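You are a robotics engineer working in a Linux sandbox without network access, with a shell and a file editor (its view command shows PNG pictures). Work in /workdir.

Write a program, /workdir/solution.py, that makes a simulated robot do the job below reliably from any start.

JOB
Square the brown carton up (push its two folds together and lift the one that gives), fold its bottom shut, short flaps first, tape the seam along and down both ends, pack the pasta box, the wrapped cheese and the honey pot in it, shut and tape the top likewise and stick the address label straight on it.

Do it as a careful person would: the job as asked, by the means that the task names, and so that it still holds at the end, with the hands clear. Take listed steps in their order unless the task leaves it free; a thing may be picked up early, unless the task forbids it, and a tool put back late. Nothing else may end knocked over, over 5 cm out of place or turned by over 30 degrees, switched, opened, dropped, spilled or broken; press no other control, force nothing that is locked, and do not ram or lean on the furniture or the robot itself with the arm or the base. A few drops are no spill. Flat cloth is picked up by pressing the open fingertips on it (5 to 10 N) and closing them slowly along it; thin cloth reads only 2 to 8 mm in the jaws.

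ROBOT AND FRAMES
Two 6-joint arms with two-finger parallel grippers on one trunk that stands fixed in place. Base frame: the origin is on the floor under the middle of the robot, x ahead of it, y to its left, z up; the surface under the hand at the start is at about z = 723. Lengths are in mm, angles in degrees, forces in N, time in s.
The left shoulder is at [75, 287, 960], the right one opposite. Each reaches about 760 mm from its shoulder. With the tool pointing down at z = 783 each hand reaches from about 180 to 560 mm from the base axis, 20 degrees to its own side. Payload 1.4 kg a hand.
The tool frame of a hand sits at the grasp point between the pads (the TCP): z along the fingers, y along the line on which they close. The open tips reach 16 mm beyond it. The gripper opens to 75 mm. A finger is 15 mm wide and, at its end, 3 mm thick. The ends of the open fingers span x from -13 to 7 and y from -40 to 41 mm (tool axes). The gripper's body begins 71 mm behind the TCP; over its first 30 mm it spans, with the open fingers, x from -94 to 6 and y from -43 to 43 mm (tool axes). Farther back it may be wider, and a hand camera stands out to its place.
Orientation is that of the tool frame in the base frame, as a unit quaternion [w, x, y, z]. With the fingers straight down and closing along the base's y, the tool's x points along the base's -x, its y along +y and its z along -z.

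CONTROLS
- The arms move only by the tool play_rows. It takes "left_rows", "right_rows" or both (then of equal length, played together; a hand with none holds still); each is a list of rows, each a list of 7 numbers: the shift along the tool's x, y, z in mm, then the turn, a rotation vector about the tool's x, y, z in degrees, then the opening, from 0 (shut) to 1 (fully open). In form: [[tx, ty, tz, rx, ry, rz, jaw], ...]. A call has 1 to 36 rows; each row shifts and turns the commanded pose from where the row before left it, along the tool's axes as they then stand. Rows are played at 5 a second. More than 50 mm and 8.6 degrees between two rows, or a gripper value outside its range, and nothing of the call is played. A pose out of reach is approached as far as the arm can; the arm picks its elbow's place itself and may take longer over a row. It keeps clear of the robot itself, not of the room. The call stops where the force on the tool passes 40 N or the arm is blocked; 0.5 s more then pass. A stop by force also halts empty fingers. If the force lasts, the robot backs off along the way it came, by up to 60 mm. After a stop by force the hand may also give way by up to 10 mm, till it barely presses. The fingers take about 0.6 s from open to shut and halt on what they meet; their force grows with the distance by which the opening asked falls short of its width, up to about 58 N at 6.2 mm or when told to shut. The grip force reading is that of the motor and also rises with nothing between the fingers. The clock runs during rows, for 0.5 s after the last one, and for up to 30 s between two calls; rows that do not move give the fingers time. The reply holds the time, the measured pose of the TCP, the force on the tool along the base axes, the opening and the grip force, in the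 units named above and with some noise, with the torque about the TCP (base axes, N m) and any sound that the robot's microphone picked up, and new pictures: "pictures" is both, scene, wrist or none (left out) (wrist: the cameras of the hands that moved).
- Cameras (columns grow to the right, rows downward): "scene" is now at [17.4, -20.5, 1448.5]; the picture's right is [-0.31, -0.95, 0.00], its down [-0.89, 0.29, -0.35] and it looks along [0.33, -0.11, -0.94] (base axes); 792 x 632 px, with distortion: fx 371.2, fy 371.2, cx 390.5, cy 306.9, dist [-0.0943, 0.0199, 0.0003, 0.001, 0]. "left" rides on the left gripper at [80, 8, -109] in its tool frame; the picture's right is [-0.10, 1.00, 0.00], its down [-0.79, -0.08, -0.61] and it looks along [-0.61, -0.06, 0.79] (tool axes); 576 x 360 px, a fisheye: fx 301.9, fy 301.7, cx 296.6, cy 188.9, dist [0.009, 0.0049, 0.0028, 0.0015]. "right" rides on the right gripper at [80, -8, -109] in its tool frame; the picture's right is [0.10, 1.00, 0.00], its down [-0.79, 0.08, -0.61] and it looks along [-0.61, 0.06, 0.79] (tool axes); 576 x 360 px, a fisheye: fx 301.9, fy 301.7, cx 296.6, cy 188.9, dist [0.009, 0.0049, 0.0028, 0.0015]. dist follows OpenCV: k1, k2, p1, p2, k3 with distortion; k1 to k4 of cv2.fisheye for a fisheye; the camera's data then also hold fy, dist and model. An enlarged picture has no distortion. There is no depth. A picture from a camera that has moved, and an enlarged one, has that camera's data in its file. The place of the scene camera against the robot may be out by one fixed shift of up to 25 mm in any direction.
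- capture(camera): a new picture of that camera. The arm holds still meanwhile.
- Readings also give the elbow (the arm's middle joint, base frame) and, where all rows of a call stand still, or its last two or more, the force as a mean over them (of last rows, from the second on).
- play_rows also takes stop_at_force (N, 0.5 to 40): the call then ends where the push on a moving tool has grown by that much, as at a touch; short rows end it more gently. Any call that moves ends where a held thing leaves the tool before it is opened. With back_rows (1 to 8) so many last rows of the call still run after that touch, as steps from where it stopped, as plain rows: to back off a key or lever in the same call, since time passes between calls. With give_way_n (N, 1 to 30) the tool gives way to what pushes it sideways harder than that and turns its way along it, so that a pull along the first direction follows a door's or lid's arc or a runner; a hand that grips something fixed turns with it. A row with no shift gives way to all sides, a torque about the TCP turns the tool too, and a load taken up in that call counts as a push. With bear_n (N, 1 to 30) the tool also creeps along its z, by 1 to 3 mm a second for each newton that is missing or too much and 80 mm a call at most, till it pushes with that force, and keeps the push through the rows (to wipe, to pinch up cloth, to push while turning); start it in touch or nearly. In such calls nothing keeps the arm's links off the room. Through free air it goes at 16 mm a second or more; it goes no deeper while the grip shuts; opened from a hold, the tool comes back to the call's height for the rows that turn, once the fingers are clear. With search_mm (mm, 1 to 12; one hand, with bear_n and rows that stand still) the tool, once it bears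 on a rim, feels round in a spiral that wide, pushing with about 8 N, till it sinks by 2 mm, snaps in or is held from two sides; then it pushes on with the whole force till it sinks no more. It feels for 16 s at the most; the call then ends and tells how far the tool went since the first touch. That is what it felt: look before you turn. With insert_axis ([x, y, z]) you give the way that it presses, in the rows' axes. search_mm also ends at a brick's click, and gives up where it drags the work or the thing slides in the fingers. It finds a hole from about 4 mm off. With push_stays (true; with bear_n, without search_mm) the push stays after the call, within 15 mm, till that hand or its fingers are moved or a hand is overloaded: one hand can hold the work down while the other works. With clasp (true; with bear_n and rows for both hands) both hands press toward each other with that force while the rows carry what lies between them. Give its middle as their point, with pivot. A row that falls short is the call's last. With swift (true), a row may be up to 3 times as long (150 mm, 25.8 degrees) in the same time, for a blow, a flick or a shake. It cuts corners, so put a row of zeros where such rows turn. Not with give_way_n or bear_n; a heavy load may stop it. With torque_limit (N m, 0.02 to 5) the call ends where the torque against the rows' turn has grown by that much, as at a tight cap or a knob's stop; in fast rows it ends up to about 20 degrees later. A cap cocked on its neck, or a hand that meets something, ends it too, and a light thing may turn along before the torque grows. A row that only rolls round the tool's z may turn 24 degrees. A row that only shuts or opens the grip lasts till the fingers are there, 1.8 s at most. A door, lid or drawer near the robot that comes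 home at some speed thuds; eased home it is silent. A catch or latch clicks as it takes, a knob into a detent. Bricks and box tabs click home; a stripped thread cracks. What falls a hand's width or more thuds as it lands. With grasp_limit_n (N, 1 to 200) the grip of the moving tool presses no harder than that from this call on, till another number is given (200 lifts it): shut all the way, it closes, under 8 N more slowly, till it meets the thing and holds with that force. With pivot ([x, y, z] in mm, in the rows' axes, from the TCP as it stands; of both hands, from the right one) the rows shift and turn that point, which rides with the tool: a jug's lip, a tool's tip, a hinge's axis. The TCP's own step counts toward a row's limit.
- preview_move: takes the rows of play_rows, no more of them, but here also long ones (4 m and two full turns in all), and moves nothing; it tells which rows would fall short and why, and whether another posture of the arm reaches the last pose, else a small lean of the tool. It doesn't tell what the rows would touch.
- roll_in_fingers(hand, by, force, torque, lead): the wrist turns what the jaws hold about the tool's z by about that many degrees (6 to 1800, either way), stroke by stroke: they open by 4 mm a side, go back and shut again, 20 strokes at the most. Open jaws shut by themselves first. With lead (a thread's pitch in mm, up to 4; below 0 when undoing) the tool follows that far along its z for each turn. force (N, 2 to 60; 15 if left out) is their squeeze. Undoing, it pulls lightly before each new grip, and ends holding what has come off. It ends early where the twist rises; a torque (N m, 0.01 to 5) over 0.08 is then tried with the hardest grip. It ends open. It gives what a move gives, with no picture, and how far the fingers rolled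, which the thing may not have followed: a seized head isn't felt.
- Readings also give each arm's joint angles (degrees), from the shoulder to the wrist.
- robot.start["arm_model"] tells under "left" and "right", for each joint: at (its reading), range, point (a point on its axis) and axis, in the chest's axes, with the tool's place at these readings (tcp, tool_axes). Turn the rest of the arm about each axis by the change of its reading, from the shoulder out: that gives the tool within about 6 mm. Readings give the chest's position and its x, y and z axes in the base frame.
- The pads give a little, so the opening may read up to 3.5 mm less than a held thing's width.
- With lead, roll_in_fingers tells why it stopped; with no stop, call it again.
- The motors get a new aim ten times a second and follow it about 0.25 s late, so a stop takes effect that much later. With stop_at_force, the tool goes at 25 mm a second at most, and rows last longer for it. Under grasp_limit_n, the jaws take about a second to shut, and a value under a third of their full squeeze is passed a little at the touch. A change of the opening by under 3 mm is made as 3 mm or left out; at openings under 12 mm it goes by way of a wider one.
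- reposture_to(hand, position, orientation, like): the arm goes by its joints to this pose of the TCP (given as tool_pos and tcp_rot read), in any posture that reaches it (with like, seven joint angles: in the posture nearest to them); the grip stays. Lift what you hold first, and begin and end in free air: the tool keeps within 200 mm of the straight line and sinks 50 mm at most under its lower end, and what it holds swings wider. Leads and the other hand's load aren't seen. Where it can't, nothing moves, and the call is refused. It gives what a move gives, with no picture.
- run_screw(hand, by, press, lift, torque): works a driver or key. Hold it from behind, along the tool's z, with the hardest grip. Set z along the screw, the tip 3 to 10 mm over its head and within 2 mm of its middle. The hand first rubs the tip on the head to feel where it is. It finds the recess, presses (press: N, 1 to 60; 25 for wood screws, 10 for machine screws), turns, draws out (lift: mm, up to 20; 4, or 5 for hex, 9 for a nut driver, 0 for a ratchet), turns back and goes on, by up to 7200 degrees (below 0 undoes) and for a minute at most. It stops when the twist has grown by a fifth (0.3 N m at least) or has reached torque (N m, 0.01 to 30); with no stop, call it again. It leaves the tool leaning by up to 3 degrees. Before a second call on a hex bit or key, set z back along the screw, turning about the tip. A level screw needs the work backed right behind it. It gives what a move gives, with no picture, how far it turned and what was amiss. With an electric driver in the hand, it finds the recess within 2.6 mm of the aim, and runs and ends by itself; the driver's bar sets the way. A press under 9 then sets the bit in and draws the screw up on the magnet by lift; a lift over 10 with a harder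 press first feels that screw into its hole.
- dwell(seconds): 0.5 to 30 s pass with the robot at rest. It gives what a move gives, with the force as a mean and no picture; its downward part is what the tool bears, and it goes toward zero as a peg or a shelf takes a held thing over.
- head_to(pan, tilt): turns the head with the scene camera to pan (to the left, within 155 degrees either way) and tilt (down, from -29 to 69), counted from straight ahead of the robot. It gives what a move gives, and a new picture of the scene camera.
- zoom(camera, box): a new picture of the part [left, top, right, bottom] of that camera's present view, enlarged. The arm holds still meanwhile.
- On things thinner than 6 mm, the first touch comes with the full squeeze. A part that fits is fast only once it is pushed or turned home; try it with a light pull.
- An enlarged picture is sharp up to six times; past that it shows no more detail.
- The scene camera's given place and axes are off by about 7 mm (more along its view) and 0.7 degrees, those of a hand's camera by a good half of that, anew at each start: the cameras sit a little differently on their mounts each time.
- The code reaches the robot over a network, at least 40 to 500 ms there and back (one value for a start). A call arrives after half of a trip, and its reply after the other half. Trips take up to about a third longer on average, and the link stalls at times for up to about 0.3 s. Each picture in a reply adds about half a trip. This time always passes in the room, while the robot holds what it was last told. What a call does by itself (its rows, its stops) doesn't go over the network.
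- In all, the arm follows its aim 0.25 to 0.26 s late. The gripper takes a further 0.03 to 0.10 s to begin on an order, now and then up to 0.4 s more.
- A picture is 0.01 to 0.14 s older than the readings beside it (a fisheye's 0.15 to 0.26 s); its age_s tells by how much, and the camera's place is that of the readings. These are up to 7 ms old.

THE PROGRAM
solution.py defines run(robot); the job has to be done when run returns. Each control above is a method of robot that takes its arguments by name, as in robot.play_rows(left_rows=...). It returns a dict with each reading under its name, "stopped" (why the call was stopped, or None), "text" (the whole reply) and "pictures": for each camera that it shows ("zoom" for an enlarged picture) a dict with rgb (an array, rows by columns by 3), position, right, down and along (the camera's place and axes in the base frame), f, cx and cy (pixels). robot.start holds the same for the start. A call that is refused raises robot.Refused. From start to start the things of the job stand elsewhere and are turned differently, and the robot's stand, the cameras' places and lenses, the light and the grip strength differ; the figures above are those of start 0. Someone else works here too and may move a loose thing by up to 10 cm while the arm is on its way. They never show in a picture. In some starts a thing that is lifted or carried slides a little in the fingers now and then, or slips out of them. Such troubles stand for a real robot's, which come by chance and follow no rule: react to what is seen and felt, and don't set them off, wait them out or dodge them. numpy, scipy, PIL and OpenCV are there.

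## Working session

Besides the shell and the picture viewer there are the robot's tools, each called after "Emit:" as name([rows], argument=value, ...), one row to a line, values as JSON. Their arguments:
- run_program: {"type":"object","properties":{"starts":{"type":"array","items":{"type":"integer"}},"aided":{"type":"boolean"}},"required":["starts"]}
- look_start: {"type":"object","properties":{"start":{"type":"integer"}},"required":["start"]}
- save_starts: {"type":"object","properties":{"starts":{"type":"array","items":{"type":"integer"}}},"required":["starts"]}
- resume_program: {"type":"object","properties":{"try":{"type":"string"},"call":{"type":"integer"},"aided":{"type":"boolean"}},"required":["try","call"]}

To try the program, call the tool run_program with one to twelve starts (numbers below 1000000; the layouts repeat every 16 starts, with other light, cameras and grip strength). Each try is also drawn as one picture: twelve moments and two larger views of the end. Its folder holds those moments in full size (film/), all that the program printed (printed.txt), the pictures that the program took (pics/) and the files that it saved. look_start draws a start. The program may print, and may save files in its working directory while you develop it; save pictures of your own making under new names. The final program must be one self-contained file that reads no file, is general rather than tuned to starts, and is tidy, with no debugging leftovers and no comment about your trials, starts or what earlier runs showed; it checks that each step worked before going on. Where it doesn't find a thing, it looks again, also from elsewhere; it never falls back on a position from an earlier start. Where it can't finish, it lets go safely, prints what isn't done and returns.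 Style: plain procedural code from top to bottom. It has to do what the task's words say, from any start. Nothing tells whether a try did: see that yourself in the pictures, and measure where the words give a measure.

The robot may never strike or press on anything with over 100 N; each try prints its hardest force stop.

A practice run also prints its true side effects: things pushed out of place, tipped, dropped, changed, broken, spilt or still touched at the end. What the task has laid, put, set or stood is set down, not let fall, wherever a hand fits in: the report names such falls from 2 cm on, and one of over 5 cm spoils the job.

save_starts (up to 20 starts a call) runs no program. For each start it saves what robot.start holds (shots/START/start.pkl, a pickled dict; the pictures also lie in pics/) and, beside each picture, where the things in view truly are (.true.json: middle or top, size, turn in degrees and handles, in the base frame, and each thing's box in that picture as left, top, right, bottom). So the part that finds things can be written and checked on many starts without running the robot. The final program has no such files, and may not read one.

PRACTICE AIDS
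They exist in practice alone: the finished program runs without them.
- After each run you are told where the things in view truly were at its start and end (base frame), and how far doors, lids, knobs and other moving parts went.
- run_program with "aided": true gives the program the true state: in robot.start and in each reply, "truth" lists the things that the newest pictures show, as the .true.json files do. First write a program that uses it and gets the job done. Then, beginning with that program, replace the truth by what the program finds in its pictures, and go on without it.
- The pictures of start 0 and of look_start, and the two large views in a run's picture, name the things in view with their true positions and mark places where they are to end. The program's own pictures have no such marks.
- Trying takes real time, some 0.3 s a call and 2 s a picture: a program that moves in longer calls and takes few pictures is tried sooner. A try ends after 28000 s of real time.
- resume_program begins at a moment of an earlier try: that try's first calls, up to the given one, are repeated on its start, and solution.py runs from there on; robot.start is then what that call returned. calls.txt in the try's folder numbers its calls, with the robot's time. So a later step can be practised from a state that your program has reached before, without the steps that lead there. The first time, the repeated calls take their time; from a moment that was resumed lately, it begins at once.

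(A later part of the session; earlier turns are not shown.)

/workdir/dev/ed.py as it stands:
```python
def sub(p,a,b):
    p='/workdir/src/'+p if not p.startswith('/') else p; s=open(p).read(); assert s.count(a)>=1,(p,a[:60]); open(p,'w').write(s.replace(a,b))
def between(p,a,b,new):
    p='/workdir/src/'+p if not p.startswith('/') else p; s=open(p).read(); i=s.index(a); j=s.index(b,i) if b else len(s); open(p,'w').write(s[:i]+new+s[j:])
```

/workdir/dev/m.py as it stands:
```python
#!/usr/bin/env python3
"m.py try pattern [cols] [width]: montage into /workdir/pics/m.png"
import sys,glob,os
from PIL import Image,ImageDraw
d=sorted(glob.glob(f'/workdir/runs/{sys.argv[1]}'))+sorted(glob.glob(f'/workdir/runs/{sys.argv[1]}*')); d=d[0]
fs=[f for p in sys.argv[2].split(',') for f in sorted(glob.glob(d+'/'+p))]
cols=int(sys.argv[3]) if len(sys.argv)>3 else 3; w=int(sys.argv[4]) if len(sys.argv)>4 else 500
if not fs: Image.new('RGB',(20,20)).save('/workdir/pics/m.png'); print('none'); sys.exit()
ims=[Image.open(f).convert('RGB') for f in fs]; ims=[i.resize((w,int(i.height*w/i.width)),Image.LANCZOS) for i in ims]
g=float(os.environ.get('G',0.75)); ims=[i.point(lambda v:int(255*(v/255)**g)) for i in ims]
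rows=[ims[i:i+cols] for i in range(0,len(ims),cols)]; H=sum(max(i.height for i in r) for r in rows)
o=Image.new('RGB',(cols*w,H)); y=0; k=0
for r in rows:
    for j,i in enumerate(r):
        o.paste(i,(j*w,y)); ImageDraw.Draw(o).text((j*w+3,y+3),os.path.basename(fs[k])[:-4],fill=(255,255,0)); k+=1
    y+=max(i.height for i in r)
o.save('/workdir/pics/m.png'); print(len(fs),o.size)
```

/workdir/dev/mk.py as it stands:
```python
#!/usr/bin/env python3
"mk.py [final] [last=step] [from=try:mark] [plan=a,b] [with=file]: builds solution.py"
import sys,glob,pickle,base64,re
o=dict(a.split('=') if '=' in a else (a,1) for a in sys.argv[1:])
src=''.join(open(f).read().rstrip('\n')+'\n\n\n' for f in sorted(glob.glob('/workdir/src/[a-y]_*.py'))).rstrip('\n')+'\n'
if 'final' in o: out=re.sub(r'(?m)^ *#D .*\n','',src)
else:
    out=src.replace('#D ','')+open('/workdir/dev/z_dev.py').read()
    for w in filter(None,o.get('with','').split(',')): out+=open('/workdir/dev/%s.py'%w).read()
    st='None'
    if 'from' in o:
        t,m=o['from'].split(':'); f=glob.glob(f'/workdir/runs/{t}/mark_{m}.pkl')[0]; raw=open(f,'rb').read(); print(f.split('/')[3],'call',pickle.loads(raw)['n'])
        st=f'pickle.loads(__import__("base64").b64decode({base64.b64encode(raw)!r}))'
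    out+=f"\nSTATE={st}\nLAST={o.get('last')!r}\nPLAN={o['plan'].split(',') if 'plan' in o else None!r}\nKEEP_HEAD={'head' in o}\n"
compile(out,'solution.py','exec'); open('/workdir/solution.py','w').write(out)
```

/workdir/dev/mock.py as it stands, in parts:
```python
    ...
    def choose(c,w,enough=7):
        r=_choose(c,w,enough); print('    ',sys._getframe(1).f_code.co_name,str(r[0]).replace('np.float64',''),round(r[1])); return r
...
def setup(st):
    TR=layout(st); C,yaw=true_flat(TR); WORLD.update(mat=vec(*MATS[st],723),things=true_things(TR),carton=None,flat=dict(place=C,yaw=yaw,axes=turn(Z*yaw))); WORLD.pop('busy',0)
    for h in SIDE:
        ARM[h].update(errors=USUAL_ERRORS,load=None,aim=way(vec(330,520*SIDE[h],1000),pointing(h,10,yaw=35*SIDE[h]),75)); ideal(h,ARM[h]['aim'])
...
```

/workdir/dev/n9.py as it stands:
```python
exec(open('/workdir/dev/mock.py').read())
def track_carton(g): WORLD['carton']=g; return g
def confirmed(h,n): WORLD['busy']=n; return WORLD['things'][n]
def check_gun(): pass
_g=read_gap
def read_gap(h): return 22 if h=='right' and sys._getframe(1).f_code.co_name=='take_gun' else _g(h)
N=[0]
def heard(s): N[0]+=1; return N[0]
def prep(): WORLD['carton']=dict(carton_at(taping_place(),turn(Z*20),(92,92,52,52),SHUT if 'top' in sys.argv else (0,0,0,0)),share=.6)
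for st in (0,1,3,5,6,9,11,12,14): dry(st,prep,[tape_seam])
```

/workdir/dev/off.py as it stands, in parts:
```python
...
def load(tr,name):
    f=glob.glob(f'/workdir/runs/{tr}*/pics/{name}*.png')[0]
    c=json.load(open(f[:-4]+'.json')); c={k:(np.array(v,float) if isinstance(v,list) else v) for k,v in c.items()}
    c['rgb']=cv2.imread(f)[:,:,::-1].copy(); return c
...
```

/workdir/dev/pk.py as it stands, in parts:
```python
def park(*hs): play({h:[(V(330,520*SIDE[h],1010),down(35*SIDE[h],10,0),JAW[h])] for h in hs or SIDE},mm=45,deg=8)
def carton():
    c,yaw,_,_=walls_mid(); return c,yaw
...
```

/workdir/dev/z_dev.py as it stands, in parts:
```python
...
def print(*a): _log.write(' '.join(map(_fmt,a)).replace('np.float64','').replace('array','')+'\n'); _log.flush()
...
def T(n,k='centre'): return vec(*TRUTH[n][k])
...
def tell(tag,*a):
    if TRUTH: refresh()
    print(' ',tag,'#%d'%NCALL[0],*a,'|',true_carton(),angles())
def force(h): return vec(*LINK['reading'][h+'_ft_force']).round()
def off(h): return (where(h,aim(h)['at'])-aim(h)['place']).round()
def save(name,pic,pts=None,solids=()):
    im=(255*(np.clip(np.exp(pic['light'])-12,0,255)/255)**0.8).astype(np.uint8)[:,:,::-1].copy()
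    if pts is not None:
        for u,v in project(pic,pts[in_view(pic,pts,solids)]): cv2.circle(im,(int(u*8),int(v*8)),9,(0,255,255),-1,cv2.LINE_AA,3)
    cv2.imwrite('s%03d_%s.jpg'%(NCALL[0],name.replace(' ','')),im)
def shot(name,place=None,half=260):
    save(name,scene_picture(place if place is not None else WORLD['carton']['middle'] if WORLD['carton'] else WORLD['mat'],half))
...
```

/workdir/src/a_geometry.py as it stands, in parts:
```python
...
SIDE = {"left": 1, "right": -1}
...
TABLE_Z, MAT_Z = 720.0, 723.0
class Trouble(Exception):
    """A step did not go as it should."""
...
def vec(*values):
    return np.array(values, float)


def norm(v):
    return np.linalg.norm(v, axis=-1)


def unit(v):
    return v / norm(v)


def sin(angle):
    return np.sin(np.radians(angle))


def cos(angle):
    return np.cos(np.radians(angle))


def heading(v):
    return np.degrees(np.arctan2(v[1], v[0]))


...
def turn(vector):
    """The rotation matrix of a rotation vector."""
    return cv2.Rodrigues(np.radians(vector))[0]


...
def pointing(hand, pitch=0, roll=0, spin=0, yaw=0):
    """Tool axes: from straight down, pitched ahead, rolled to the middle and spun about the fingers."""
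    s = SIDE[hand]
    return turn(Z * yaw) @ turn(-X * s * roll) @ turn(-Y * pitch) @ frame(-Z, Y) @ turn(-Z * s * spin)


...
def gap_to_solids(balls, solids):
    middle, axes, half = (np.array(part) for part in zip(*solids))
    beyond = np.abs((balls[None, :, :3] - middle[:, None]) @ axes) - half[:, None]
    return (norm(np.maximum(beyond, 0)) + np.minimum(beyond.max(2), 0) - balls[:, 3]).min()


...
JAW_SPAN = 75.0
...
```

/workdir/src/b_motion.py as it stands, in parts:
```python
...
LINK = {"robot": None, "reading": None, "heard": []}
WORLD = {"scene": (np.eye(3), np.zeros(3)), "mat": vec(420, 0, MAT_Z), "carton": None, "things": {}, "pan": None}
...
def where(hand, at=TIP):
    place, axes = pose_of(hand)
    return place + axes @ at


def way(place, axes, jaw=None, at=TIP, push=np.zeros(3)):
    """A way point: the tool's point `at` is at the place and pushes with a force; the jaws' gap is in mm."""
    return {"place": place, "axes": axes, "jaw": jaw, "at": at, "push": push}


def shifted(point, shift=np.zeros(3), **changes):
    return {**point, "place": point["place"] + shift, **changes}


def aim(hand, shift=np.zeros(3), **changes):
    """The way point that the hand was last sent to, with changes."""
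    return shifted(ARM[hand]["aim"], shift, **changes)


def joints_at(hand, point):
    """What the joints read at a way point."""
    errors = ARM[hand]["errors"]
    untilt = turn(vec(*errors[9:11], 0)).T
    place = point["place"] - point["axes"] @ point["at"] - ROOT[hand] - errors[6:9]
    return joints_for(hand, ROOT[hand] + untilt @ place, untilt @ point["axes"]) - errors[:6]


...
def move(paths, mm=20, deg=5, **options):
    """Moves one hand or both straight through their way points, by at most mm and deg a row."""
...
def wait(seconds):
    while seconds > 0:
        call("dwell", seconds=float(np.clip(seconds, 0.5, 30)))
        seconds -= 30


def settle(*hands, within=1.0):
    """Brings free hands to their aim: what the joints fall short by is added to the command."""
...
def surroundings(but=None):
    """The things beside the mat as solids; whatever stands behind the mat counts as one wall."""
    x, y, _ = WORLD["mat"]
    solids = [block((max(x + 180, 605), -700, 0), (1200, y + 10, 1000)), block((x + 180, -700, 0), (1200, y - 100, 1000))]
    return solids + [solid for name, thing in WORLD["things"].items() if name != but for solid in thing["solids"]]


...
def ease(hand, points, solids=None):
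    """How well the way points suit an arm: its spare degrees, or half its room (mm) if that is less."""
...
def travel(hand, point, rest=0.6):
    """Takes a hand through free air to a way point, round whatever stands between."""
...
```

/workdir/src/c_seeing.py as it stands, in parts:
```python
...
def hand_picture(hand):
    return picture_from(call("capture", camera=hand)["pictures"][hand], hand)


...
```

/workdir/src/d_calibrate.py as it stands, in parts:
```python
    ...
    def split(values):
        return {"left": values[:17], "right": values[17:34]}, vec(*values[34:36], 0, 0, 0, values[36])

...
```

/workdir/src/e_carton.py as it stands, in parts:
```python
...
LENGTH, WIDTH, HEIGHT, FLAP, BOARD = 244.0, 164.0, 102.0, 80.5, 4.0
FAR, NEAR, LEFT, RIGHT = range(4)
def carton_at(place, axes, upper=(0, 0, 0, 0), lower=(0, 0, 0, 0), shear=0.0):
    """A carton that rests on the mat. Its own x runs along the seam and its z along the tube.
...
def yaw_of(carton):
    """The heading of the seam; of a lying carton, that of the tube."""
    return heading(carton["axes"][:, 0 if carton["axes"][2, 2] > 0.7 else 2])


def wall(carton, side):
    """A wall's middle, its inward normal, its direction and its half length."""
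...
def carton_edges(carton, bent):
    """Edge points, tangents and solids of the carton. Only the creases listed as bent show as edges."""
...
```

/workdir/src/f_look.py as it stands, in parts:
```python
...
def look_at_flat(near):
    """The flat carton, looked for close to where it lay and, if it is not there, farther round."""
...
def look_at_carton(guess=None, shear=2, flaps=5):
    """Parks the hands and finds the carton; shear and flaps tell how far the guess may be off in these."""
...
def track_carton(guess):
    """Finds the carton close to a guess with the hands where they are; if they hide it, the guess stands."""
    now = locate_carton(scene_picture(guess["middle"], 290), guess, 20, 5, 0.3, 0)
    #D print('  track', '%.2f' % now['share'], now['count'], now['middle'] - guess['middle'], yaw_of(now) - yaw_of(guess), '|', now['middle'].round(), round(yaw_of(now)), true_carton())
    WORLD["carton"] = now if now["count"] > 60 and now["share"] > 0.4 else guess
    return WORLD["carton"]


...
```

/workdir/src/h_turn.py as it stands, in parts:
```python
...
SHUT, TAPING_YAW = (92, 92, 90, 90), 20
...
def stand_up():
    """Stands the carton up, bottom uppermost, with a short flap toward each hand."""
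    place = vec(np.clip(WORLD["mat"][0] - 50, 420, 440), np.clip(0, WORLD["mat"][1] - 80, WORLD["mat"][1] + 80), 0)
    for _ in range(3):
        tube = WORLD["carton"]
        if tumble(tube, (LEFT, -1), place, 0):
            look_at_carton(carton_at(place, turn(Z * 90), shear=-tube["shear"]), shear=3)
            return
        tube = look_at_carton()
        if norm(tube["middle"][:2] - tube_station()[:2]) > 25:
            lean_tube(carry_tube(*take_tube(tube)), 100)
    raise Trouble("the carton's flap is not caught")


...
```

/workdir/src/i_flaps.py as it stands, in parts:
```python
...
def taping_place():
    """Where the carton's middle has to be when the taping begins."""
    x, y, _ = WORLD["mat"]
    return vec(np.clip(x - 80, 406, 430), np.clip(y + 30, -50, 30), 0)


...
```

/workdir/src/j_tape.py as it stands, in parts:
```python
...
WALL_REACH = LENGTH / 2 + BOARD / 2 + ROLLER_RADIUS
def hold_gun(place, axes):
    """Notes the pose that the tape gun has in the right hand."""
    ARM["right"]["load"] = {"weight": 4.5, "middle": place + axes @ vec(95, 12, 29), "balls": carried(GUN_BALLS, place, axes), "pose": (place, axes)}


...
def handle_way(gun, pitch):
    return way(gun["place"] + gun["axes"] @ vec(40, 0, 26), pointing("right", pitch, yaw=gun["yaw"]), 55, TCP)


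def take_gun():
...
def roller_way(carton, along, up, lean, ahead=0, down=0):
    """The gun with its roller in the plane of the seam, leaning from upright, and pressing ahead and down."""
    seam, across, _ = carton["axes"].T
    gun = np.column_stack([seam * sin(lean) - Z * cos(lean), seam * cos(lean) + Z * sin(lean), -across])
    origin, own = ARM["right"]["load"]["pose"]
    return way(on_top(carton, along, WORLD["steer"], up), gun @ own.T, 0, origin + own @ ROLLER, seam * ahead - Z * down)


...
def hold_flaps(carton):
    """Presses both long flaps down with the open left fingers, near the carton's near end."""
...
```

```bash
cd /workdir && cat > src/g_square.py <<'EOF'
# ---------------------------------------------------------------- squaring the carton up

ANCHOR, HOOK = vec(7, 3, 16), vec(7, -JAW_SPAN / 2, 16)
# A stance is a hand's pitch, roll and spin.
STANCES = {"left": [vec(pitch, roll, spin) for spin in (0, -25, 25) for roll in (25, 15) for pitch in (10, 0, 20, 30, -10)],
           "right": [vec(pitch, 15, 0) for pitch in (10, 0, 20, 30)]}
CARRYING = {"yaw": -10, "left": vec(15, 22, 0), "right": vec(15, 15, 0)}


def hold_at(base, yaw, **more):
    """How the lying carton is held: the middle of the wall that it lies on, its heading, the hands' stances,
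    and how far the right finger is above its usual height and down the wall from the fold."""
    return {**CARRYING, "base": base, "yaw": yaw, "up": 0, "deep": 0, **more}


def lying_tube(hold, angle):
    """The carton on its side, opened by an angle."""
    axes = turn(Z * hold["yaw"]) @ np.column_stack([Y, Z, X])
    return carton_at(hold["base"] - axes[:, 0] * WIDTH / 2 * cos(angle), axes, shear=angle - 90)


def anchor_way(hold, squeeze=0, out=0, up=0):
    """The shut left fingers at the carton's left fold, planted on the mat unless they are up."""
    left = turn(Z * hold["yaw"]) @ Y
    push = -squeeze * left if up else -0.8 * squeeze * left - (5 + 0.3 * squeeze) * Z
    return way(hold["base"] + left * (126 + out) + Z * up, pointing("left", *hold["left"], hold["yaw"]), 0, ANCHOR, push)


def hook_way(hold, angle, squeeze=0, out=0, up=0):
    """The open right fingers astride the right fold, squeezing it toward the left one."""
    left = turn(Z * hold["yaw"]) @ Y
    tip = hold["base"] - 122 * left + 3.4 * Z + (160 - hold["deep"]) * (Z * sin(angle) - left * cos(angle))
    return way(tip - left * out + Z * (up + hold["up"]), pointing("right", *hold["right"], hold["yaw"]), JAW_SPAN, HOOK,
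               squeeze * unit(hold["base"] + 122 * left - tip))


def flat_hold(flat, offset, **stances):
    return hold_at(flat["place"] + flat["axes"] @ vec(offset, 80, 0), flat["yaw"], **stances)


def raised(hold, angle):
    """The right hand pitches ahead as it goes up."""
    return {**hold, "right": hold["right"] + X * angle / 10}


def fold_stance(hand, flat, offset):
    """The best stance for a hand at its fold of the flat carton, and how well that suits it."""
    def ways(hold):
        if hand == "left":
            return [anchor_way(hold, 20, out=4), anchor_way(hold, up=45)]
        return [hook_way(hold, 2, 20, out=8, up=-4), hook_way(hold, 27), hook_way(raised(hold, 80), 80)]
    return choose(STANCES[hand], lambda stance: ease(hand, ways(flat_hold(flat, offset, **{hand: stance})), surroundings()))


def shove_flat(flat, hand):
    """Pushes the flat carton by a flap's edge, away from what stands too close on a hand's side."""
    offset, _ = choose((-70, 70, -90, 90, -115, 115), lambda offset: fold_stance(hand, flat, offset)[1])
    hold = flat_hold(flat, offset, **{hand: fold_stance(hand, flat, offset)[0]})
    start = anchor_way(hold, out=3, up=3) if hand == "left" else hook_way(hold, 2, out=5, up=-5)
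    inward = -SIDE[hand] * Y
    travel(hand, shifted(start, 60 * Z))
    move({hand: [shifted(start, 8 * Z)]}, mm=12)
    settle(hand)
    move({hand: [start, shifted(start, 50 * inward), shifted(start, 44 * inward + 10 * Z), shifted(start, 44 * inward + 90 * Z)]}, mm=9)
    park(hand)


def reach_folds():
    """Brings the fingers over the two folds of the flat carton."""
    for _ in range(6):
        flat = WORLD["flat"] = look_at_flat(WORLD["flat"])
        offset, _ = choose((-10, -25, 10, -40, 25, 40), lambda offset: min(fold_stance(hand, flat, offset)[1] for hand in SIDE), 6)
        plans = {hand: fold_stance(hand, flat, offset) for hand in SIDE}
        tight = min(SIDE, key=lambda hand: plans[hand][1])
        #D print('  folds', offset, {h: (p[0], round(p[1])) for h, p in plans.items()})
        if plans[tight][1] < 3:
            park()
            shove_flat(flat, tight)
            continue
        hold = flat_hold(flat, offset, left=plans["left"][0], right=plans["right"][0])
        travel("left", anchor_way(hold, out=3, up=45), rest=0)
        travel("right", hook_way(hold, 2, out=8, up=40))
        if norm(look_at_flat(flat)["place"] - flat["place"]) < 5:
            return hold
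    raise Trouble("the fingers find no room at the carton's folds")


def squeeze_folds(hold, angle, newtons, mm=8):
    """Pushes the folds together with the right one lifted to an angle; gives the span between the fingers."""
    move({"left": [anchor_way(hold, newtons)], "right": [hook_way(hold, angle, newtons)]}, mm=mm, rest=0.4)
    #D tell('sq', hold['up'], angle, newtons, off('left'), off('right'), norm(where("left", ANCHOR) - where("right", HOOK)), force('right'))
    return norm(where("left", ANCHOR) - where("right", HOOK))


def crack_open(hold, heights):
    """Pushes the folds together and lifts the right one; tells whether the carton opens.

    It opens best when pushed at its upper layer, so the right finger starts high and goes lower while it slips over.
    """
    move({"left": [anchor_way(hold, out=3, up=7)]}, mm=10, rest=0.6)
    settle("left")
    for hold["up"] in heights:
        try:
            move({"left": [anchor_way(hold, out=2)] * 2, "right": [hook_way(hold, 2, out=8, up=up) for up in (10, 0)]}, mm=12, rest=0.6)
            settle("right", within=0.8)
            span = squeeze_folds(hold, 2, 7, 5)
            if span > 389 and span - squeeze_folds(hold, 2, 29) < 22:
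                squeeze_folds(hold, 10, 29, 5)
                if 4 < span - squeeze_folds(hold, 27, 12) < 28:
                    return True
                squeeze_folds(hold, 8, 5)
        except Trouble:
            break
    move({"left": [anchor_way(hold, out=3, up=up) for up in (3, 45)], "right": [hook_way(hold, 2, out=8, up=up) for up in (15, 50)]}, mm=12)
    return False


def tube_station():
    """Where the carton has room to be leant over and stood up."""
    def room(hold):
        points = carton_edges(lying_tube(hold, 140), [(side, end) for side in range(4) for end in (-1, 1)])[0]
        return gap_to_solids(np.column_stack([points, np.zeros(len(points))]), surroundings())
    return choose([hold_at(vec(x, y, MAT_Z), CARRYING["yaw"]) for y in range(0, -101, -20) for x in (465, 450)], room, 12)[0]


def carry_tube(hold):
    """Slides the carton, squeezed between the hands, to its station; gives the hold as the fingers find it there."""
    station = {**tube_station(), "up": hold["up"], "deep": hold["deep"]}
    steps = [{key: hold[key] + (station[key] - hold[key]) * t for key in hold} for t in np.linspace(0, 1, 5)]
    move({"left": [anchor_way(step, 9, up=10) for step in steps], "right": [hook_way(step, 80, 9) for step in steps]}, mm=9, deg=3, rest=0.6)
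    anchor, hook = where("left", ANCHOR), where("right", HOOK)
    yaw = heading(anchor - hook) - 90
    #D tell('carried', station['base'], off('left'), off('right'), force('right'), yaw, norm((anchor - hook)[:2]))
    return {**station, "yaw": yaw, "base": vec(*anchor[:2], MAT_Z) - turn(Z * yaw) @ Y * 124}


def lean_tube(hold, angle):
    """Leans the carton's walls past upright for a while, so that they spring back to square."""
    left = turn(Z * hold["yaw"]) @ Y

    def pressed(now):
        return {**hook_way(hold, now), "push": 12 * (left * cos(now) - Z * sin(now)) + 5 * (left * sin(now) + Z * cos(now))}

    move({"left": [anchor_way(hold, out=12, up=14)], "right": [pressed(82)]}, mm=8)
    move({"left": [aim("left", -110 * aim("left")["axes"][:, 2])]})
    WORLD["carton"] = lying_tube(hold, 85)
    park("left")
    #D tell('alone', off('right'), force('right'))
    move({"right": [pressed(now) for now in np.linspace(82, angle, 7)]}, mm=10)
    wait(14)
    #D tell('leant', angle, off('right'), force('right'))
    move({"right": [hook_way(hold, now, up=5) for now in np.linspace(angle, 85, 7)]}, mm=12)
    move({"right": [aim("right", 60 * Z)]})
    return look_at_carton(lying_tube(hold, 90), shear=8, flaps=3)


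def take_tube(tube):
    """Takes the open carton between the hands again."""
    hold, angle = hold_at(vec(*wall(tube, RIGHT)[0][:2], MAT_Z), yaw_of(tube), deep=15), 90 + tube["shear"]
    travel("left", anchor_way(hold, out=14, up=45), rest=0)
    travel("right", hook_way(hold, angle, out=14, up=50))
    move({"left": [anchor_way(hold, out=14, up=10), anchor_way(hold, 9, up=10)],
          "right": [hook_way(hold, angle, out=14, up=3), hook_way(hold, min(angle, 80), 9)]}, mm=9)
    return hold


def square_up():
    for highest in (0, -0.8, 3):
        hold = reach_folds()
        if crack_open(hold, highest - 1.5 * np.arange(6)):
            break
    else:
        raise Trouble("the carton does not open")
    steps = [(angle, np.interp(angle, (27, 80), (12, 9))) for angle in range(32, 81, 8)]
    move({"left": [anchor_way(hold, newtons) for _, newtons in steps],
          "right": [hook_way(raised(hold, angle), angle, newtons) for angle, newtons in steps]}, mm=10, rest=0.4)
    #D tell('open', off('left'), off('right'), force('right'))
    angle = 132
    tube = lean_tube(carry_tube(raised(hold, 80)), angle)
    for _ in range(3):
        if tube["shear"] > -4:
            return
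        angle = min(angle - 1.2 * tube["shear"], 152)
        tube = lean_tube(carry_tube(take_tube(tube)), angle)
    if tube["shear"] < -8:
        raise Trouble("the carton does not stay square")
EOF
python3 - <<'EOF'
exec(open('/workdir/dev/ed.py').read())
sub('h_turn.py','''        if norm(tube["middle"][:2] - tube_station()[:2]) > 25:
            lean_tube(carry_tube(*take_tube(tube)), 100)''','''        if norm((tube["middle"] - tube_station()["base"])[:2]) > 35:
            lean_tube(carry_tube(take_tube(tube)), 100)''')
EOF
cat dev/pk.py | cut -c1-240 | head -c 3500; echo; echo ------; cat dev/t42.py | cut -c1-260 | head -c 3500;  cat dev/cl.py | cut -c1-260 | head -c 2000
```

```text
def park(*hs): play({h:[(V(330,520*SIDE[h],1010),down(35*SIDE[h],10,0),JAW[h])] for h in hs or SIDE},mm=45,deg=8)
def carton():
    c,yaw,_,_=walls_mid(); return c,yaw
def pick(h,name,pitch,depth,grip,yaws=None):
    snap('scene'); e=TRUTH[name]; c=V(*e['centre']); p=V(c[0],c[1],e['foot_top_z'][1]-depth)
    R=max((down(y,pitch) for y in yaws or (e['yaw'],e['yaw']-180)),key=lambda R:min(margin(h,p+Z*z,R) for z in (0,60)))
    play({h:[(p+Z*110,R,1),(p+Z*35,R,1)]},mm=40,deg=8); go(h,p,mm=12); settle({h:p}); f0=force(h)
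    go(h,jaw=0,grasp_limit_n=grip); play({h:[(),()]}); show('grip',h); go(h,CMD[h][0]+Z*70,mm=12); call('dwell',seconds=0.5); show('lift',h); snap('scene'); print(TRUTH[name])
def put(h,name,ways,width):
    play({h:[(*w,0) for w in ways[:2]]},mm=25); play({h:[(*w,0) for w in ways[2:]]},mm=12,deg=4); show('low',h); print(carton(),TRUTH[name]); look(name[:3]+'0')
    print('touch',touch(h,-Z,30,5)); show('dn',h); print(carton(),TRUTH[name])
    go(h,jaw=(width+10)/75); play({h:[(),()]}); print(TRUTH[name])
    play({h:[(*w,) for w in ways[:0:-1]]},mm=20); print(carton(),TRUTH[name]); flaps()
def spread(top=40):
    n,f,l,r=hinges('top'); a=unit(f-n); yaw=np.degrees(np.arctan2(a[1],a[0])); v=np.cross(Z,a); mid=(n+f)/2; H={'left':(l-a*((l-mid)@a),v),'right':(r-a*((r-mid)@a),-v)}
    def A(h,t,rad=62):
        R=orient(h,15,np.interp(t,[0,40],[5,12]),0,yaw); return (tipto(arc(*H[h],t,rad),R),R,0)
    play({h:[(A(h,-22)[0]+Z*70+Y*SIDE[h]*60,*A(h,-22)[1:]),(A(h,-22)[0]+Z*50,),A(h,-22)] for h in SIDE},mm=40,deg=8)
    for ts in ((-5,10,20),(30,top)):
        play({h:[A(h,t) for t in ts] for h in SIDE},mm=10); print('spread',ts,carton(),force('left'),force('right')); flaps()
    call('dwell',seconds=5); look('sp')
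    play({h:[A(h,0,70),(A(h,0)[0]+Z*70,),(A(h,0)[0]+Z*90+Y*SIDE[h]*160,)] for h in SIDE},mm=25); snap('scene'); flaps(); mark('spread')

------
def main():
    c,yaw,_,_=walls_mid(); a=rot(Z,yaw)@X; g=c-a*95
    both((g-a*70+Z*60,yaw,45,0,40),(g-a*45,yaw,25,0,22),(g,yaw,25,0,22)); both((g,yaw,25,0,8)); settle({h:fork(h,g,yaw,25,0,8)[0] for h in SIDE})
    both((g,yaw,25,14),mm=6,deg=3); print('sq',walls_mid()); show('sq')
    e=V(520,0,943)
    for k,d in ((0.35,33),(0.7,42),(1,50)):
        both((g+(e+Z*52-g)*k,yaw*(1-k),d,14),mm=10,deg=3); print(k,walls_mid())
    look('t0')
    both((e+Z*52,0,75,14),mm=10,deg=3); print('air',walls_mid()); both((e,0,75,14),mm=6); print('down',walls_mid()); show('dn'); look('t1')
    both((e,0,75,0,0),(e,0,75,0,20),mm=6,deg=3); both((e+V(-15,0,55),0,70,0,25),(e+V(-100,0,70),0,65,0,130)); go('left',V(350,300,1000))
    c,yaw,_,_=walls_mid(); print('free',c,yaw); flaps(); mark('side')
    h='right'; W,W2,F=stand_path(c,yaw,V(420,0,0),0,off=25,psi=58,dip=10,H=122,far=53,near=127)
    p,R,j=W[0]; play({h:[(V(380,-200,1030),orient(h,30,45,-50),j),(p+V(-10,0,30),R,j),W[0]]}); play({h:W[1:2]},mm=12); print(walls_mid()); look('t2')
    play({h:W[2:]},mm=6,deg=3,grasp_limit_n=30); print('pinch',gap(h),walls_mid())
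    play({h:W2[:4]},mm=15,deg=4); print(walls_mid()); flaps(); play({h:W2[4:]},mm=15,deg=4); print(walls_mid()); flaps(); look('t3'); play({h:[F]},mm=5); print(walls_mid()); flaps()
    go(h,jaw=0.4); p,R=CMD[h]; play({h:[(p-R[:,2]*30+Z*35,R),(p-R[:,2]*120+V(-40,0,30),R)]})
    go(h,V(400,-230,1020),orient(h,20,30),1); print(walls_mid()); flaps(); look('t4'); mark('up')
def look(n,P=V(440,0,830),half=300): keep(n,zoom_at('scene',snap('scene'),P,half))
def fork(h,c,yaw,d,F=0,out=0,half=84):
    s=SIDE[h]; W=rot(Z,yaw); R=W@rot(Y,d-90)@orient(h,0,30); P=c+W@Y*s*(half+out)
    return (*lean(h,tipto(P,R,37.5*s),R,-s*F*(W@Y),P),1)
def both(*argsets,**k): return play({h:[fork(h,*a) for a in argsets] for h in SIDE},**k)
def walls_mid():
    snap('scene')
    P=[T(f'{k} {e} flap','pivot') for k in('front','back') for e in('bottom','top')]; v=unit(P[0]-P[2]); v*=np.sign(v[1])
    return np.mean(P,0),round(np.degrees(np.arctan2(-v[0],v[1])),1),round(np.degrees(np.arcsin(v[2])),1),unit(P[1]-P[0])*10
def stand_path(c,yaw0,end,yaw1,off=0,psi=65,dip=15,depth=28,shear=0,H=82,far=131,near=131):
    "c: middle of the lying carton's walls; yaw0: heading of its axis; end: middle of where it is to stand"
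    def pose(t,yaw,mid,g,up=0,deep=depth,loose=0):
        A=rot(Z,yaw)@rot(Y,t); o=V(mid[0],mid[1],723+far*np.sin(np.radians(t))+(H+2)*np.cos(np.radians(t))+up)
        R=A@rot(Y,loose)@frame(rot(Z,psi)@X,-Z)
        return (o+A@V(-near+deep,off+shear*(1-t/90),H)-R@V(3,0,16),R,g/75)
    a=rot(Z,yaw0)@X; m=c+a*(far-far*np.cos(np.radians(dip))+(H+2)*np.sin(np.radians(dip)))
    p,R,j=pose(0,yaw0,c,50,0,depth,dip)
    W=[(p-R[:,2]*(depth+14)/np.cos(np.radians(psi))/np.cos(np.radians(dip))*1.0,R,j),(p,R,j),pose(dip/2,yaw0,(c+m)/2,20,0,depth,dip/2),pose(dip*0.7,yaw0,c+(m-c)*0.7,0,0,depth,dip*0.3)]
    W2=[pose(t,yaw0+(yaw1-yaw0)*(t-dip)/(90-dip),m+(end-m)*min(1,(t-dip)/50),0,30) for t in np.linspace(dip,90,7)]
    return W,W2,pose(90,yaw1,end,0,0)
```

```bash
cd /workdir && cat > dev/n10.py <<'EOF'
exec(open('/workdir/dev/n9.py').read().split('for st in')[0])
for top in (0,1):
  for st in (0,1,5,9):
    setup(st); c=WORLD['carton']=dict(carton_at(taping_place(),turn(Z*20),(92,92,52,52),SHUT if top else (0,0,0,0)),share=.6)
    take_gun(); WORLD['steer']=0
    o=[]
    for al,up in ((20,45),(20,20),(16,-36),(0,-36),(0,0)):
        o.append(' '.join('%3.0f'%ease('right',[roller_way(c,WALL_REACH+al,up,l)]) for l in (5,10,14,18,24,30)))
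    w=roller_way(c,WALL_REACH+20,45,24)
    print(top,st,c['middle'].round(),' | '.join(o), joints_at('right',w).round(), round(heading((-w['axes'][2,2],w['axes'][0,2]))))
EOF
python3 dev/n10.py
```

```text
0 0 [406. -50. 854.] -22 -18 -15 -12 -12 -12 | -20 -16 -13 -12 -12   2 | -15 -12 -12 -12  -2  16 | -16 -12 -12 -12  14  16 | -19 -16 -13 -12  -9  16 [14. 59. 14. 96. 22. 76.] -23
0 1 [406. -35. 854.] -17 -13 -12 -12 -12 -12 | -15 -12 -12 -12 -12  13 | -12 -12 -12 -12  11  32 | -12 -12 -12 -12  23  32 | -14 -12 -12 -12   4  30 [17. 54. 14. 91. 39. 86.] -2
0 5 [406.  15. 854.] -12 -12 -12 -12 -12 -12 | -12 -12 -12 -12 -12   5 | -12 -12 -12 -12  -0  24 | -12 -12 -12 -12  17  24 | -12 -12 -12 -12 -12  24 [23. 55. 14. 84. 41. 94.] -2
0 9 [430.  30. 854.] -12 -12 -12 -12 -12 -12 | -12 -12 -12 -12 -12 -12 | -12 -12 -12 -12 -12  15 | -12 -12 -12 -12 -12  23 | -12 -12 -12 -12 -12  11 [23. 57. 14. 82. 41. 95.] -2
1 0 [406. -50. 776.] -15 -12 -12 -12 -12  16 | -13 -12 -12 -12   7  16 | -12 -12 -12 -12  17  16 | -12 -12 -12  13  17  16 | -12 -12 -12  -3  17  16 [14. 67. 14. 89. 22. 76.] -23
1 1 [406. -35. 776.] -12 -12 -12 -12   5  32 | -12 -12 -12 -12  17  32 | -12 -12 -12   7  32  32 | -12 -12 -12  21  32  32 | -12 -12 -12   8  32  32 [17. 53. 31. 75. 39. 86.] -2
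1 5 [406.  15. 776.] -12 -12 -12 -12 -12  24 | -12 -12 -12 -12   9  24 | -12 -12 -12 -12  24  24 | -12 -12 -12  14  24  24 | -12 -12 -12  -8  24  24 [23. 62. 14. 77. 41. 94.] -2
1 9 [430.  30. 776.] -12 -12 -12 -12 -12  10 | -12 -12 -12 -12 -12  20 | -12 -12 -12 -12   9  24 | -12 -12 -12 -12  23  23 | -12 -12 -12 -12  11  23 [23. 64. 14. 75. 41. 95.] -2
```

```bash
cd /workdir && cat > dev/n10.py <<'EOF'
exec(open('/workdir/dev/n9.py').read().split('for st in')[0])
setup(5); WORLD['steer']=0
def grip(p):
    R=pointing('right',p); hold_gun(R.T@(-vec(40,0,26)),R.T)
def first(it,ok):
    for v in it:
        if ok(v): return v
    return 99
for top in (0,1):
  for p in (20,30,40):
    grip(p); o=[]
    for yaw in (0,10,20):
        C=lambda x,y:carton_at(vec(x,y),turn(Z*yaw),SHUT,SHUT if top else (0,0,0,0))
        a=[first(range(0,40,2),lambda l:ease('right',[roller_way(C(x,y),WALL_REACH,-25,l,-9)])>1) for x,y in ((406,15),(430,30),(430,-30))]
        b=[first(range(440,600,10),lambda x:ease('right',[roller_way(C(x,y),-WALL_REACH,u,l,9) for u,l in ((0,58),(-50,60),(-56,36))])>2) for y in (-20,30,70)]
        o.append('y%d lean %s x %s'%(yaw,a,b))
    print(top,p,' | '.join(o))
for st in range(16):
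    setup(st); g=WORLD['things']['tape gun']; print(st,g['place'][:2].round(),[round(ease('right',[handle_way(g,p)])) for p in (15,20,25,30,35,40)],end='; ')
EOF
python3 dev/n10.py
```

```text
0 20 y0 lean [99, 99, 99] x [540, 99, 99] | y10 lean [32, 36, 18] x [510, 500, 490] | y20 lean [22, 28, 28] x [490, 460, 460]
0 30 y0 lean [99, 99, 28] x [550, 570, 99] | y10 lean [16, 20, 18] x [520, 520, 490] | y20 lean [24, 28, 26] x [490, 470, 470]
0 40 y0 lean [99, 99, 14] x [550, 570, 99] | y10 lean [18, 22, 20] x [520, 520, 470] | y20 lean [24, 28, 26] x [480, 480, 480]
1 20 y0 lean [99, 99, 99] x [99, 99, 99] | y10 lean [32, 36, 12] x [550, 580, 580] | y20 lean [18, 22, 24] x [490, 470, 500]
1 30 y0 lean [99, 99, 28] x [99, 590, 99] | y10 lean [10, 14, 14] x [540, 560, 550] | y20 lean [18, 22, 22] x [500, 490, 490]
1 40 y0 lean [99, 99, 8] x [580, 570, 99] | y10 lean [12, 16, 14] x [560, 550, 510] | y20 lean [18, 22, 20] x [510, 510, 510]
0 [ 265. -437.] [2, -2, -5, -8, -11, -12]; 1 [ 312. -392.] [26, 22, 18, 15, 13, 11]; 2 [ 425. -309.] [68, 65, 59, 53, 48, 43]; 3 [ 430. -262.] [66, 67, 61, 55, 50, 45]; 4 [ 309. -426.] [25, 22, 18, 15, 13, 11]; 5 [ 317. -354.] [28, 24, 21, 18, 15, 13]; 6 [ 325. -342.] [32, 28, 25, 22, 19, 17]; 7 [ 315. -337.] [27, 23, 20, 17, 14, 12]; 8 [ 415. -287.] [69, 62, 56, 51, 45, 40]; 9 [ 435. -248.] [65, 69, 63, 57, 52, 46]; 10 [ 351. -354.] [46, 42, 38, 35, 31, 26]; 11 [ 308. -251.] [24, 20, 17, 14, 11, 9]; 12 [ 395. -339.] [63, 57, 51, 46, 41, 36]; 13 [ 365. -337.] [52, 48, 43, 38, 33, 28]; 14 [ 315. -337.] [27, 23, 20, 17, 14, 12]; 15 [ 335. -311.] [37, 33, 30, 27, 24, 21]; 
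```

```bash
cd /workdir && cat > dev/x2.py <<'EOF'
def gun():
    take_gun()
    carton = look_at_carton(flaps=(2, 2, 8, 8))
    hold_flaps(carton)
    carton = track_carton({**carton, "upper": vec(*SHUT)}); shot('hold')
def probe():
    c=WORLD['carton']; WORLD['steer']=0
    def least(al,up):
        return choose(range(14,50,2),lambda l:ease('right',[roller_way(c,WALL_REACH+al,up,l,-9*(al==0))]),0)[0]
    l=least(18,25); print('hover',l); travel('right',roller_way(c,WALL_REACH+18,25,l)); check_gun()
    for up in (-8,-16,-26):
        l=least(10,up); move({'right':[roller_way(c,WALL_REACH+10,up,l)]},mm=8,deg=3,rest=.6); settle('right',within=2); tell('near',up,l,off('right'),force('right'))
        l=least(0,up); move({'right':[roller_way(c,WALL_REACH,up,l,-10)]},mm=4,deg=3,rest=.6); tell('wall',up,l,off('right'),force('right'),LINK['heard'][-3:])
        save('h',hand_picture('right'))
        if heard('rip'): break
EOF
python3 dev/mk.py from=075_start9:fold_bottom plan=gun,probe with=x2
```

```text
075_start9 call 174
```

Emit:
resume_program(try="075_start9", call=174, aided=true)

```text
start 9: the program ran to its end; ended at 512 s after 32 calls; force stops 0; side effects: parcel back bottom is still touched; parcel front bottom is still touched; parcel gun is still touched; picture: runs/077_start9/film.png
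truly, at the start (base frame, mm): brown carton middle [466.0, 163.0, 725.0], turned -81.0 degrees; pasta box middle [534.0, 461.0, 750.0], turned 21.0 degrees; brown carton inside top [422.0, 156.0, 806.0], turned -81.0 degrees; wrapped cheese middle [392.0, 469.0, 740.0], turned 20.0 degrees; honey pot middle [387.0, -392.0, 751.0], turned -165.0 degrees; address label middle [647.0, 389.0, 795.0], turned -94.0 degrees; brown carton back bottom flap middle [401.0, -10.0, 734.0], turned to 0.0 degrees (shut 90.0, open 0.0); brown carton front bottom flap middle [376.0, 148.0, 725.0], turned to 0.0 degrees (shut 90.0, open 0.0); brown carton left bottom flap middle [373.0, 188.0, 731.0], turned to 0.0 degrees (shut 90.0, open 0.0); brown carton back wall middle [492.0, 5.0, 734.0], turned to 178.0 degrees (shut 90.0, open 0.0); brown carton left wall middle [459.0, 202.0, 731.0], turned to 2.0 degrees (shut 90.0, open 0.0); brown carton left top flap middle [546.0, 217.0, 731.0], turned to 0.0 degrees (shut 90.0, open 0.0); brown carton back top flap middle [582.0, 20.0, 734.0], turned to 0.0 degrees (shut 90.0, open 0.0); brown carton front top flap middle [556.0, 178.0, 725.0], turned to 0.0 degrees (shut 90.0, open 0.0); red tape gun middle [528.0, -228.0, 749.0], turned 1.0 degrees; label feeder middle [673.0, 388.0, 757.0], turned -94.0 degrees
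truly, at the end (base frame, mm): brown carton middle [392.0, 95.0, 858.0], turned -159.0 degrees; pasta box middle [534.0, 461.0, 750.0], turned 21.0 degrees; brown carton inside top [418.0, 18.0, 904.0], turned -159.0 degrees; wrapped cheese middle [392.0, 469.0, 740.0], turned 20.0 degrees; honey pot middle [387.0, -392.0, 751.0], turned -165.0 degrees; address label middle [647.0, 389.0, 795.0], turned -94.0 degrees; brown carton right bottom flap middle [344.0, -9.0, 895.0], turned to 98.7 degrees (shut 90.0, open 0.0); brown carton right wall middle [310.0, -25.0, 852.0], turned to 91.4 degrees (shut 90.0, open 0.0); red tape gun middle [530.0, 64.0, 1041.0], turned 21.0 degrees; brown carton front bottom flap middle [403.0, 56.0, 910.0], turned to 88.9 degrees (shut 90.0, open 0.0); brown carton back bottom flap middle [437.0, -19.0, 910.0], turned to 90.6 degrees (shut 90.0, open 0.0); brown carton back wall middle [454.0, -56.0, 861.0], turned to 88.6 degrees (shut 90.0, open 0.0); brown carton right top flap middle [315.0, -24.0, 765.0], turned to -0.0 degrees (shut 90.0, open 0.0); brown carton left bottom flap middle [497.0, 47.0, 905.0], turned to 98.8 degrees (shut 90.0, open 0.0); brown carton front top flap middle [396.0, 99.0, 767.0], turned to -5.2 degrees (shut 90.0, open 0.0); brown carton back top flap middle [458.0, -51.0, 770.0], turned to 7.7 degrees (shut 90.0, open 0.0)
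truly, parts that move: brown carton back bottom flap turns from 90 (shut) to 0 (open) degrees: 0 at the start, -6.1 to 90.6 on the way, 90.6 at the end; brown carton front bottom flap turns from 90 (shut) to 0 (open) degrees: 0 at the start, 0 to 90.6 on the way, 88.9 at the end; brown carton left bottom flap turns from 90 (shut) to 0 (open) degrees: 0 at the start, 0 to 162 on the way, 98.8 at the end; brown carton back wall turns from 90 (shut) to 0 (open) degrees: 178 at the start, 45 to 178 on the way, 88.6 at the end; brown carton left wall turns from 90 (shut) to 0 (open) degrees: 2 at the start, 2 to 135 on the way, 91.7 at the end; brown carton left top flap turns from 90 (shut) to 0 (open) degrees: 0 at the start, 0 to 1.4 on the way, 1.2 at the end; brown carton back top flap turns from 90 (shut) to 0 (open) degrees: 0 at the start, 0 to 7.7 on the way, 7.7 at the end; brown carton front top flap turns from 90 (shut) to 0 (open) degrees: 0 at the start, -5.2 to 3.8 on the way, -5.2 at the end
```

```bash
cd /workdir && cut -c1-200 runs/077*/log.txt | tail -23; python3 dev/m.py 077 "s*.jpg" 3 450
```

```text
  saw tape gu 1 [ 429. -253.] 1 err [-6. -5.] 0 0.85 0.95 118
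  gun pitch 40
  saw tape gu 0 [ 423. -250.] 0 err [-12.  -2.] -1 0.69 0.68 73
     shift [-5.8  3.   0. ]
  inhand [ 0.5 -1.5  0.7 -0.9  1.  -0.3] 0.84 21 21.8
  carton #186 [423.  25. 854.] yaw 21 sh -1 [92. 97. 56. 53.] 0.70 0.70 | [428.  28. 854.] yaw 20 wall 92 B 99 99 54 54 T 1 -0 0 2
  hold #190 [-5.  6. -8.] | [430.  25. 854.] yaw 20 wall 92 B 99 99 89 91 T 1 -0 -1 4
  track 0.75 77 [ 0.6 -2.6  0. ] 0.0 | [423.  23. 854.] 21 [430.  25. 854.] yaw 20
MARK gun 193 t 487
hover 34
  inhand [ 0.9 -0.4  1.   0.6  0.2  0.6] 0.67 21 21.8
  near #201 -8 30 [1. 0. 0.] [-6. -1. -8.] | [430.  24. 854.] yaw 20 wall 92 B 99 99 89 91 T 1 -0 -2 4
  wall #203 -8 28 [-23.   0.  -5.] [15.  5. -1.] ['rip'] | [424.  19. 859.] yaw 21 wall 92 B 99 99 89 91 T 1 -0 -5 8
MARK probe 205 t 509
END
6 (1350, 718)
```

View /workdir/pics/m.png

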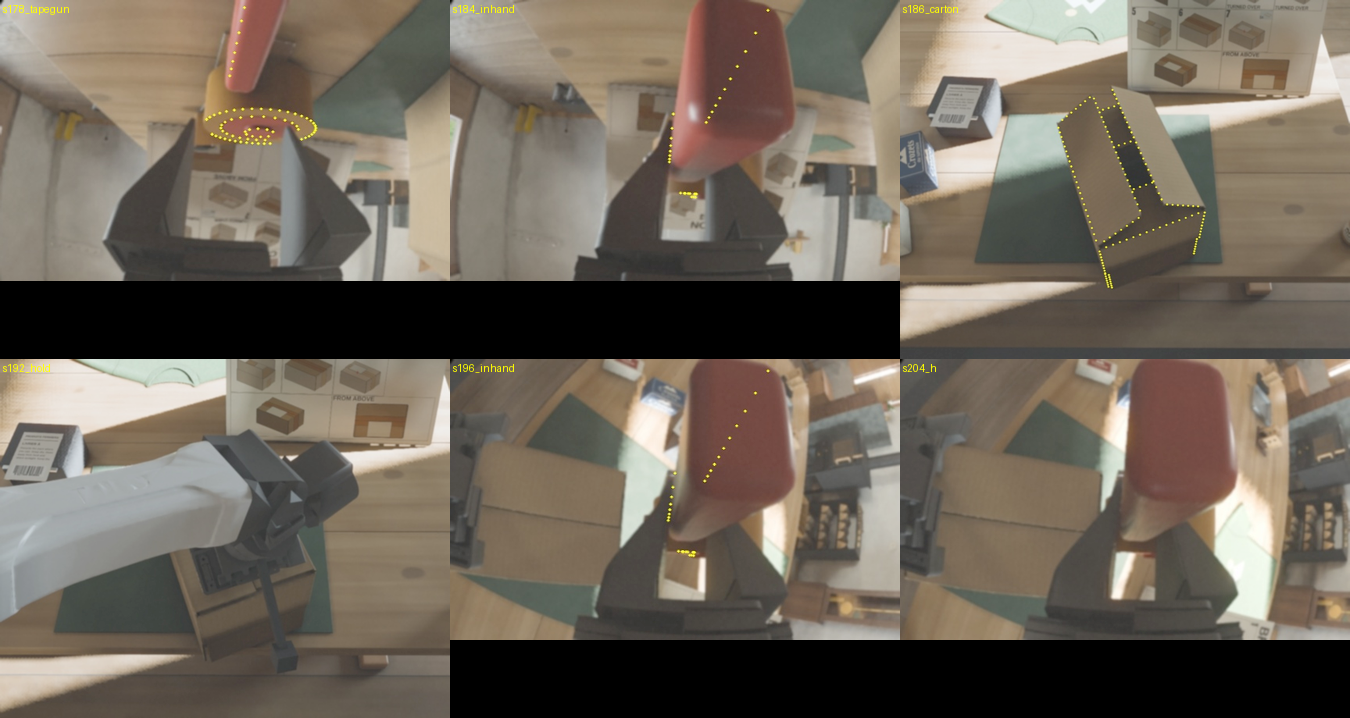

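```bash
cd /workdir && ls runs/077_start9/pics | grep right | head; cat dev/new.py | head -c 1800; python3 - <<'EOF'
import pickle,numpy as np
np.set_printoptions(precision=2,suppress=True)
m=pickle.load(open('/workdir/runs/077_start9/mark_gun.pkl','rb')); print(m['ARM']['right']['load']['pose'], m['T']['red tape gun'])
EOF
grep -n "def jolted" -A6 src/d_calibrate.py
```

```text
214_right.json
214_right.png
220_right.json
220_right.png
233_right.json
233_right.png
241_right.json
241_right.png
"offline: loads the new sources"
import glob,json,pickle,sys,time,os
for _f in sorted(glob.glob('/workdir/src/[a-y]_*.py')): exec(compile(open(_f).read(),_f,'exec'))
np.set_printoptions(precision=1,suppress=True,linewidth=220)
def raw(f):
    c=json.load(open(f[:-4]+'.json')); c['rgb']=cv2.imread(f)[:,:,::-1].copy(); return c
def blank():
    for h in SIDE: ARM[h].update(errors=np.zeros(17),trim=np.zeros(6),load=None)
    WORLD['scene']=(np.eye(3),np.zeros(3))
def set_reading(**poses):
    r=LINK['reading']=LINK['reading'] or {}
    for h,(p,R,g) in poses.items():
        x,y,z,w=Rotation.from_matrix(R).as_quat(); r.update({h+'_tool_pos':list(p),h+'_tcp_rot':[w,x,y,z],h+'_finger_gap':g})
def parked(): set_reading(**{h:(vec(330,520*s,1010),pointing(h,10,yaw=35*s),75) for h,s in SIDE.items()})
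def rgb_of(pic): return (255*(np.clip(np.exp(pic['light'])-12,0,255)/255)**0.7).astype(np.uint8)
def overlay(pic,pts,solids=(),size=400,pad=30,mark=True):
    seen=in_view(pic,pts,solids); uv=project(pic,pts); ok=uv[seen] if seen.sum()>3 else uv; lo,hi=ok.min(0)-pad,ok.max(0)+pad; c=(lo+hi)/2; s=size/(hi-lo).max()
    im=cv2.warpAffine(rgb_of(pic),np.array([[s,0,size/2-s*c[0]],[0,s,size/2-s*c[1]]]),(size,size),flags=cv2.INTER_AREA)
    for u,v in (uv[seen]-c)*s+size/2:
        if mark: cv2.circle(im,(int(u*8),int(v*8)),8,(255,255,0),-1,cv2.LINE_AA,3)
    return im
def sheet(ims,cols=4,labels=None):
    for i,l in enumerate(labels or []): cv2.putText(ims[i],str(l),(3,13),0,0.45,(0,255,255))
    ims=list(ims)+[ims[0]*0]*(-len(ims)%cols)
    cv2.imwrite('/workdir/pics/m.png',np.vstack([np.hstack(ims[i:i+cols]) for i in range(0,len(ims),cols)])[:,:,::-1])
MATS={0:(360,-115),1:(410,-65),2:(510,35),3:(510,85),4:(410,-65),5:(410,-15),6:(410,-15),7:(410,-15),8:(510,35),9:(510,85),10:(460,-1(array([47.76, -1.88, -6.76]), array([[-0.75,  0.  , -0.66],
       [ 0.01,  1.  , -0.01],
       [ 0.66, -0.01, -0.75]])) {'name': 'red tape gun', 'centre': [385.0, -532.0, 990.0], 'size': [307.0, 125.0, 58.0], 'yaw': -36.0, 'tilt': 30, 'foot_top_z': [889.0, 1092.0], 'handles': [[309.0, -499.0, 1037.0]]}
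17:def jolted(edges, about, values):
18-    """Edges shifted by the first three values and turned about a place by the other three."""
19-    points, tangents, solids = edges
20-    axes = turn(values[3:])
21-    origin = about + values[:3] - axes @ about
22-    return origin + points @ axes.T, tangents @ axes.T, [(origin + axes @ m, axes @ a, half) for m, a, half in solids]
23-
```

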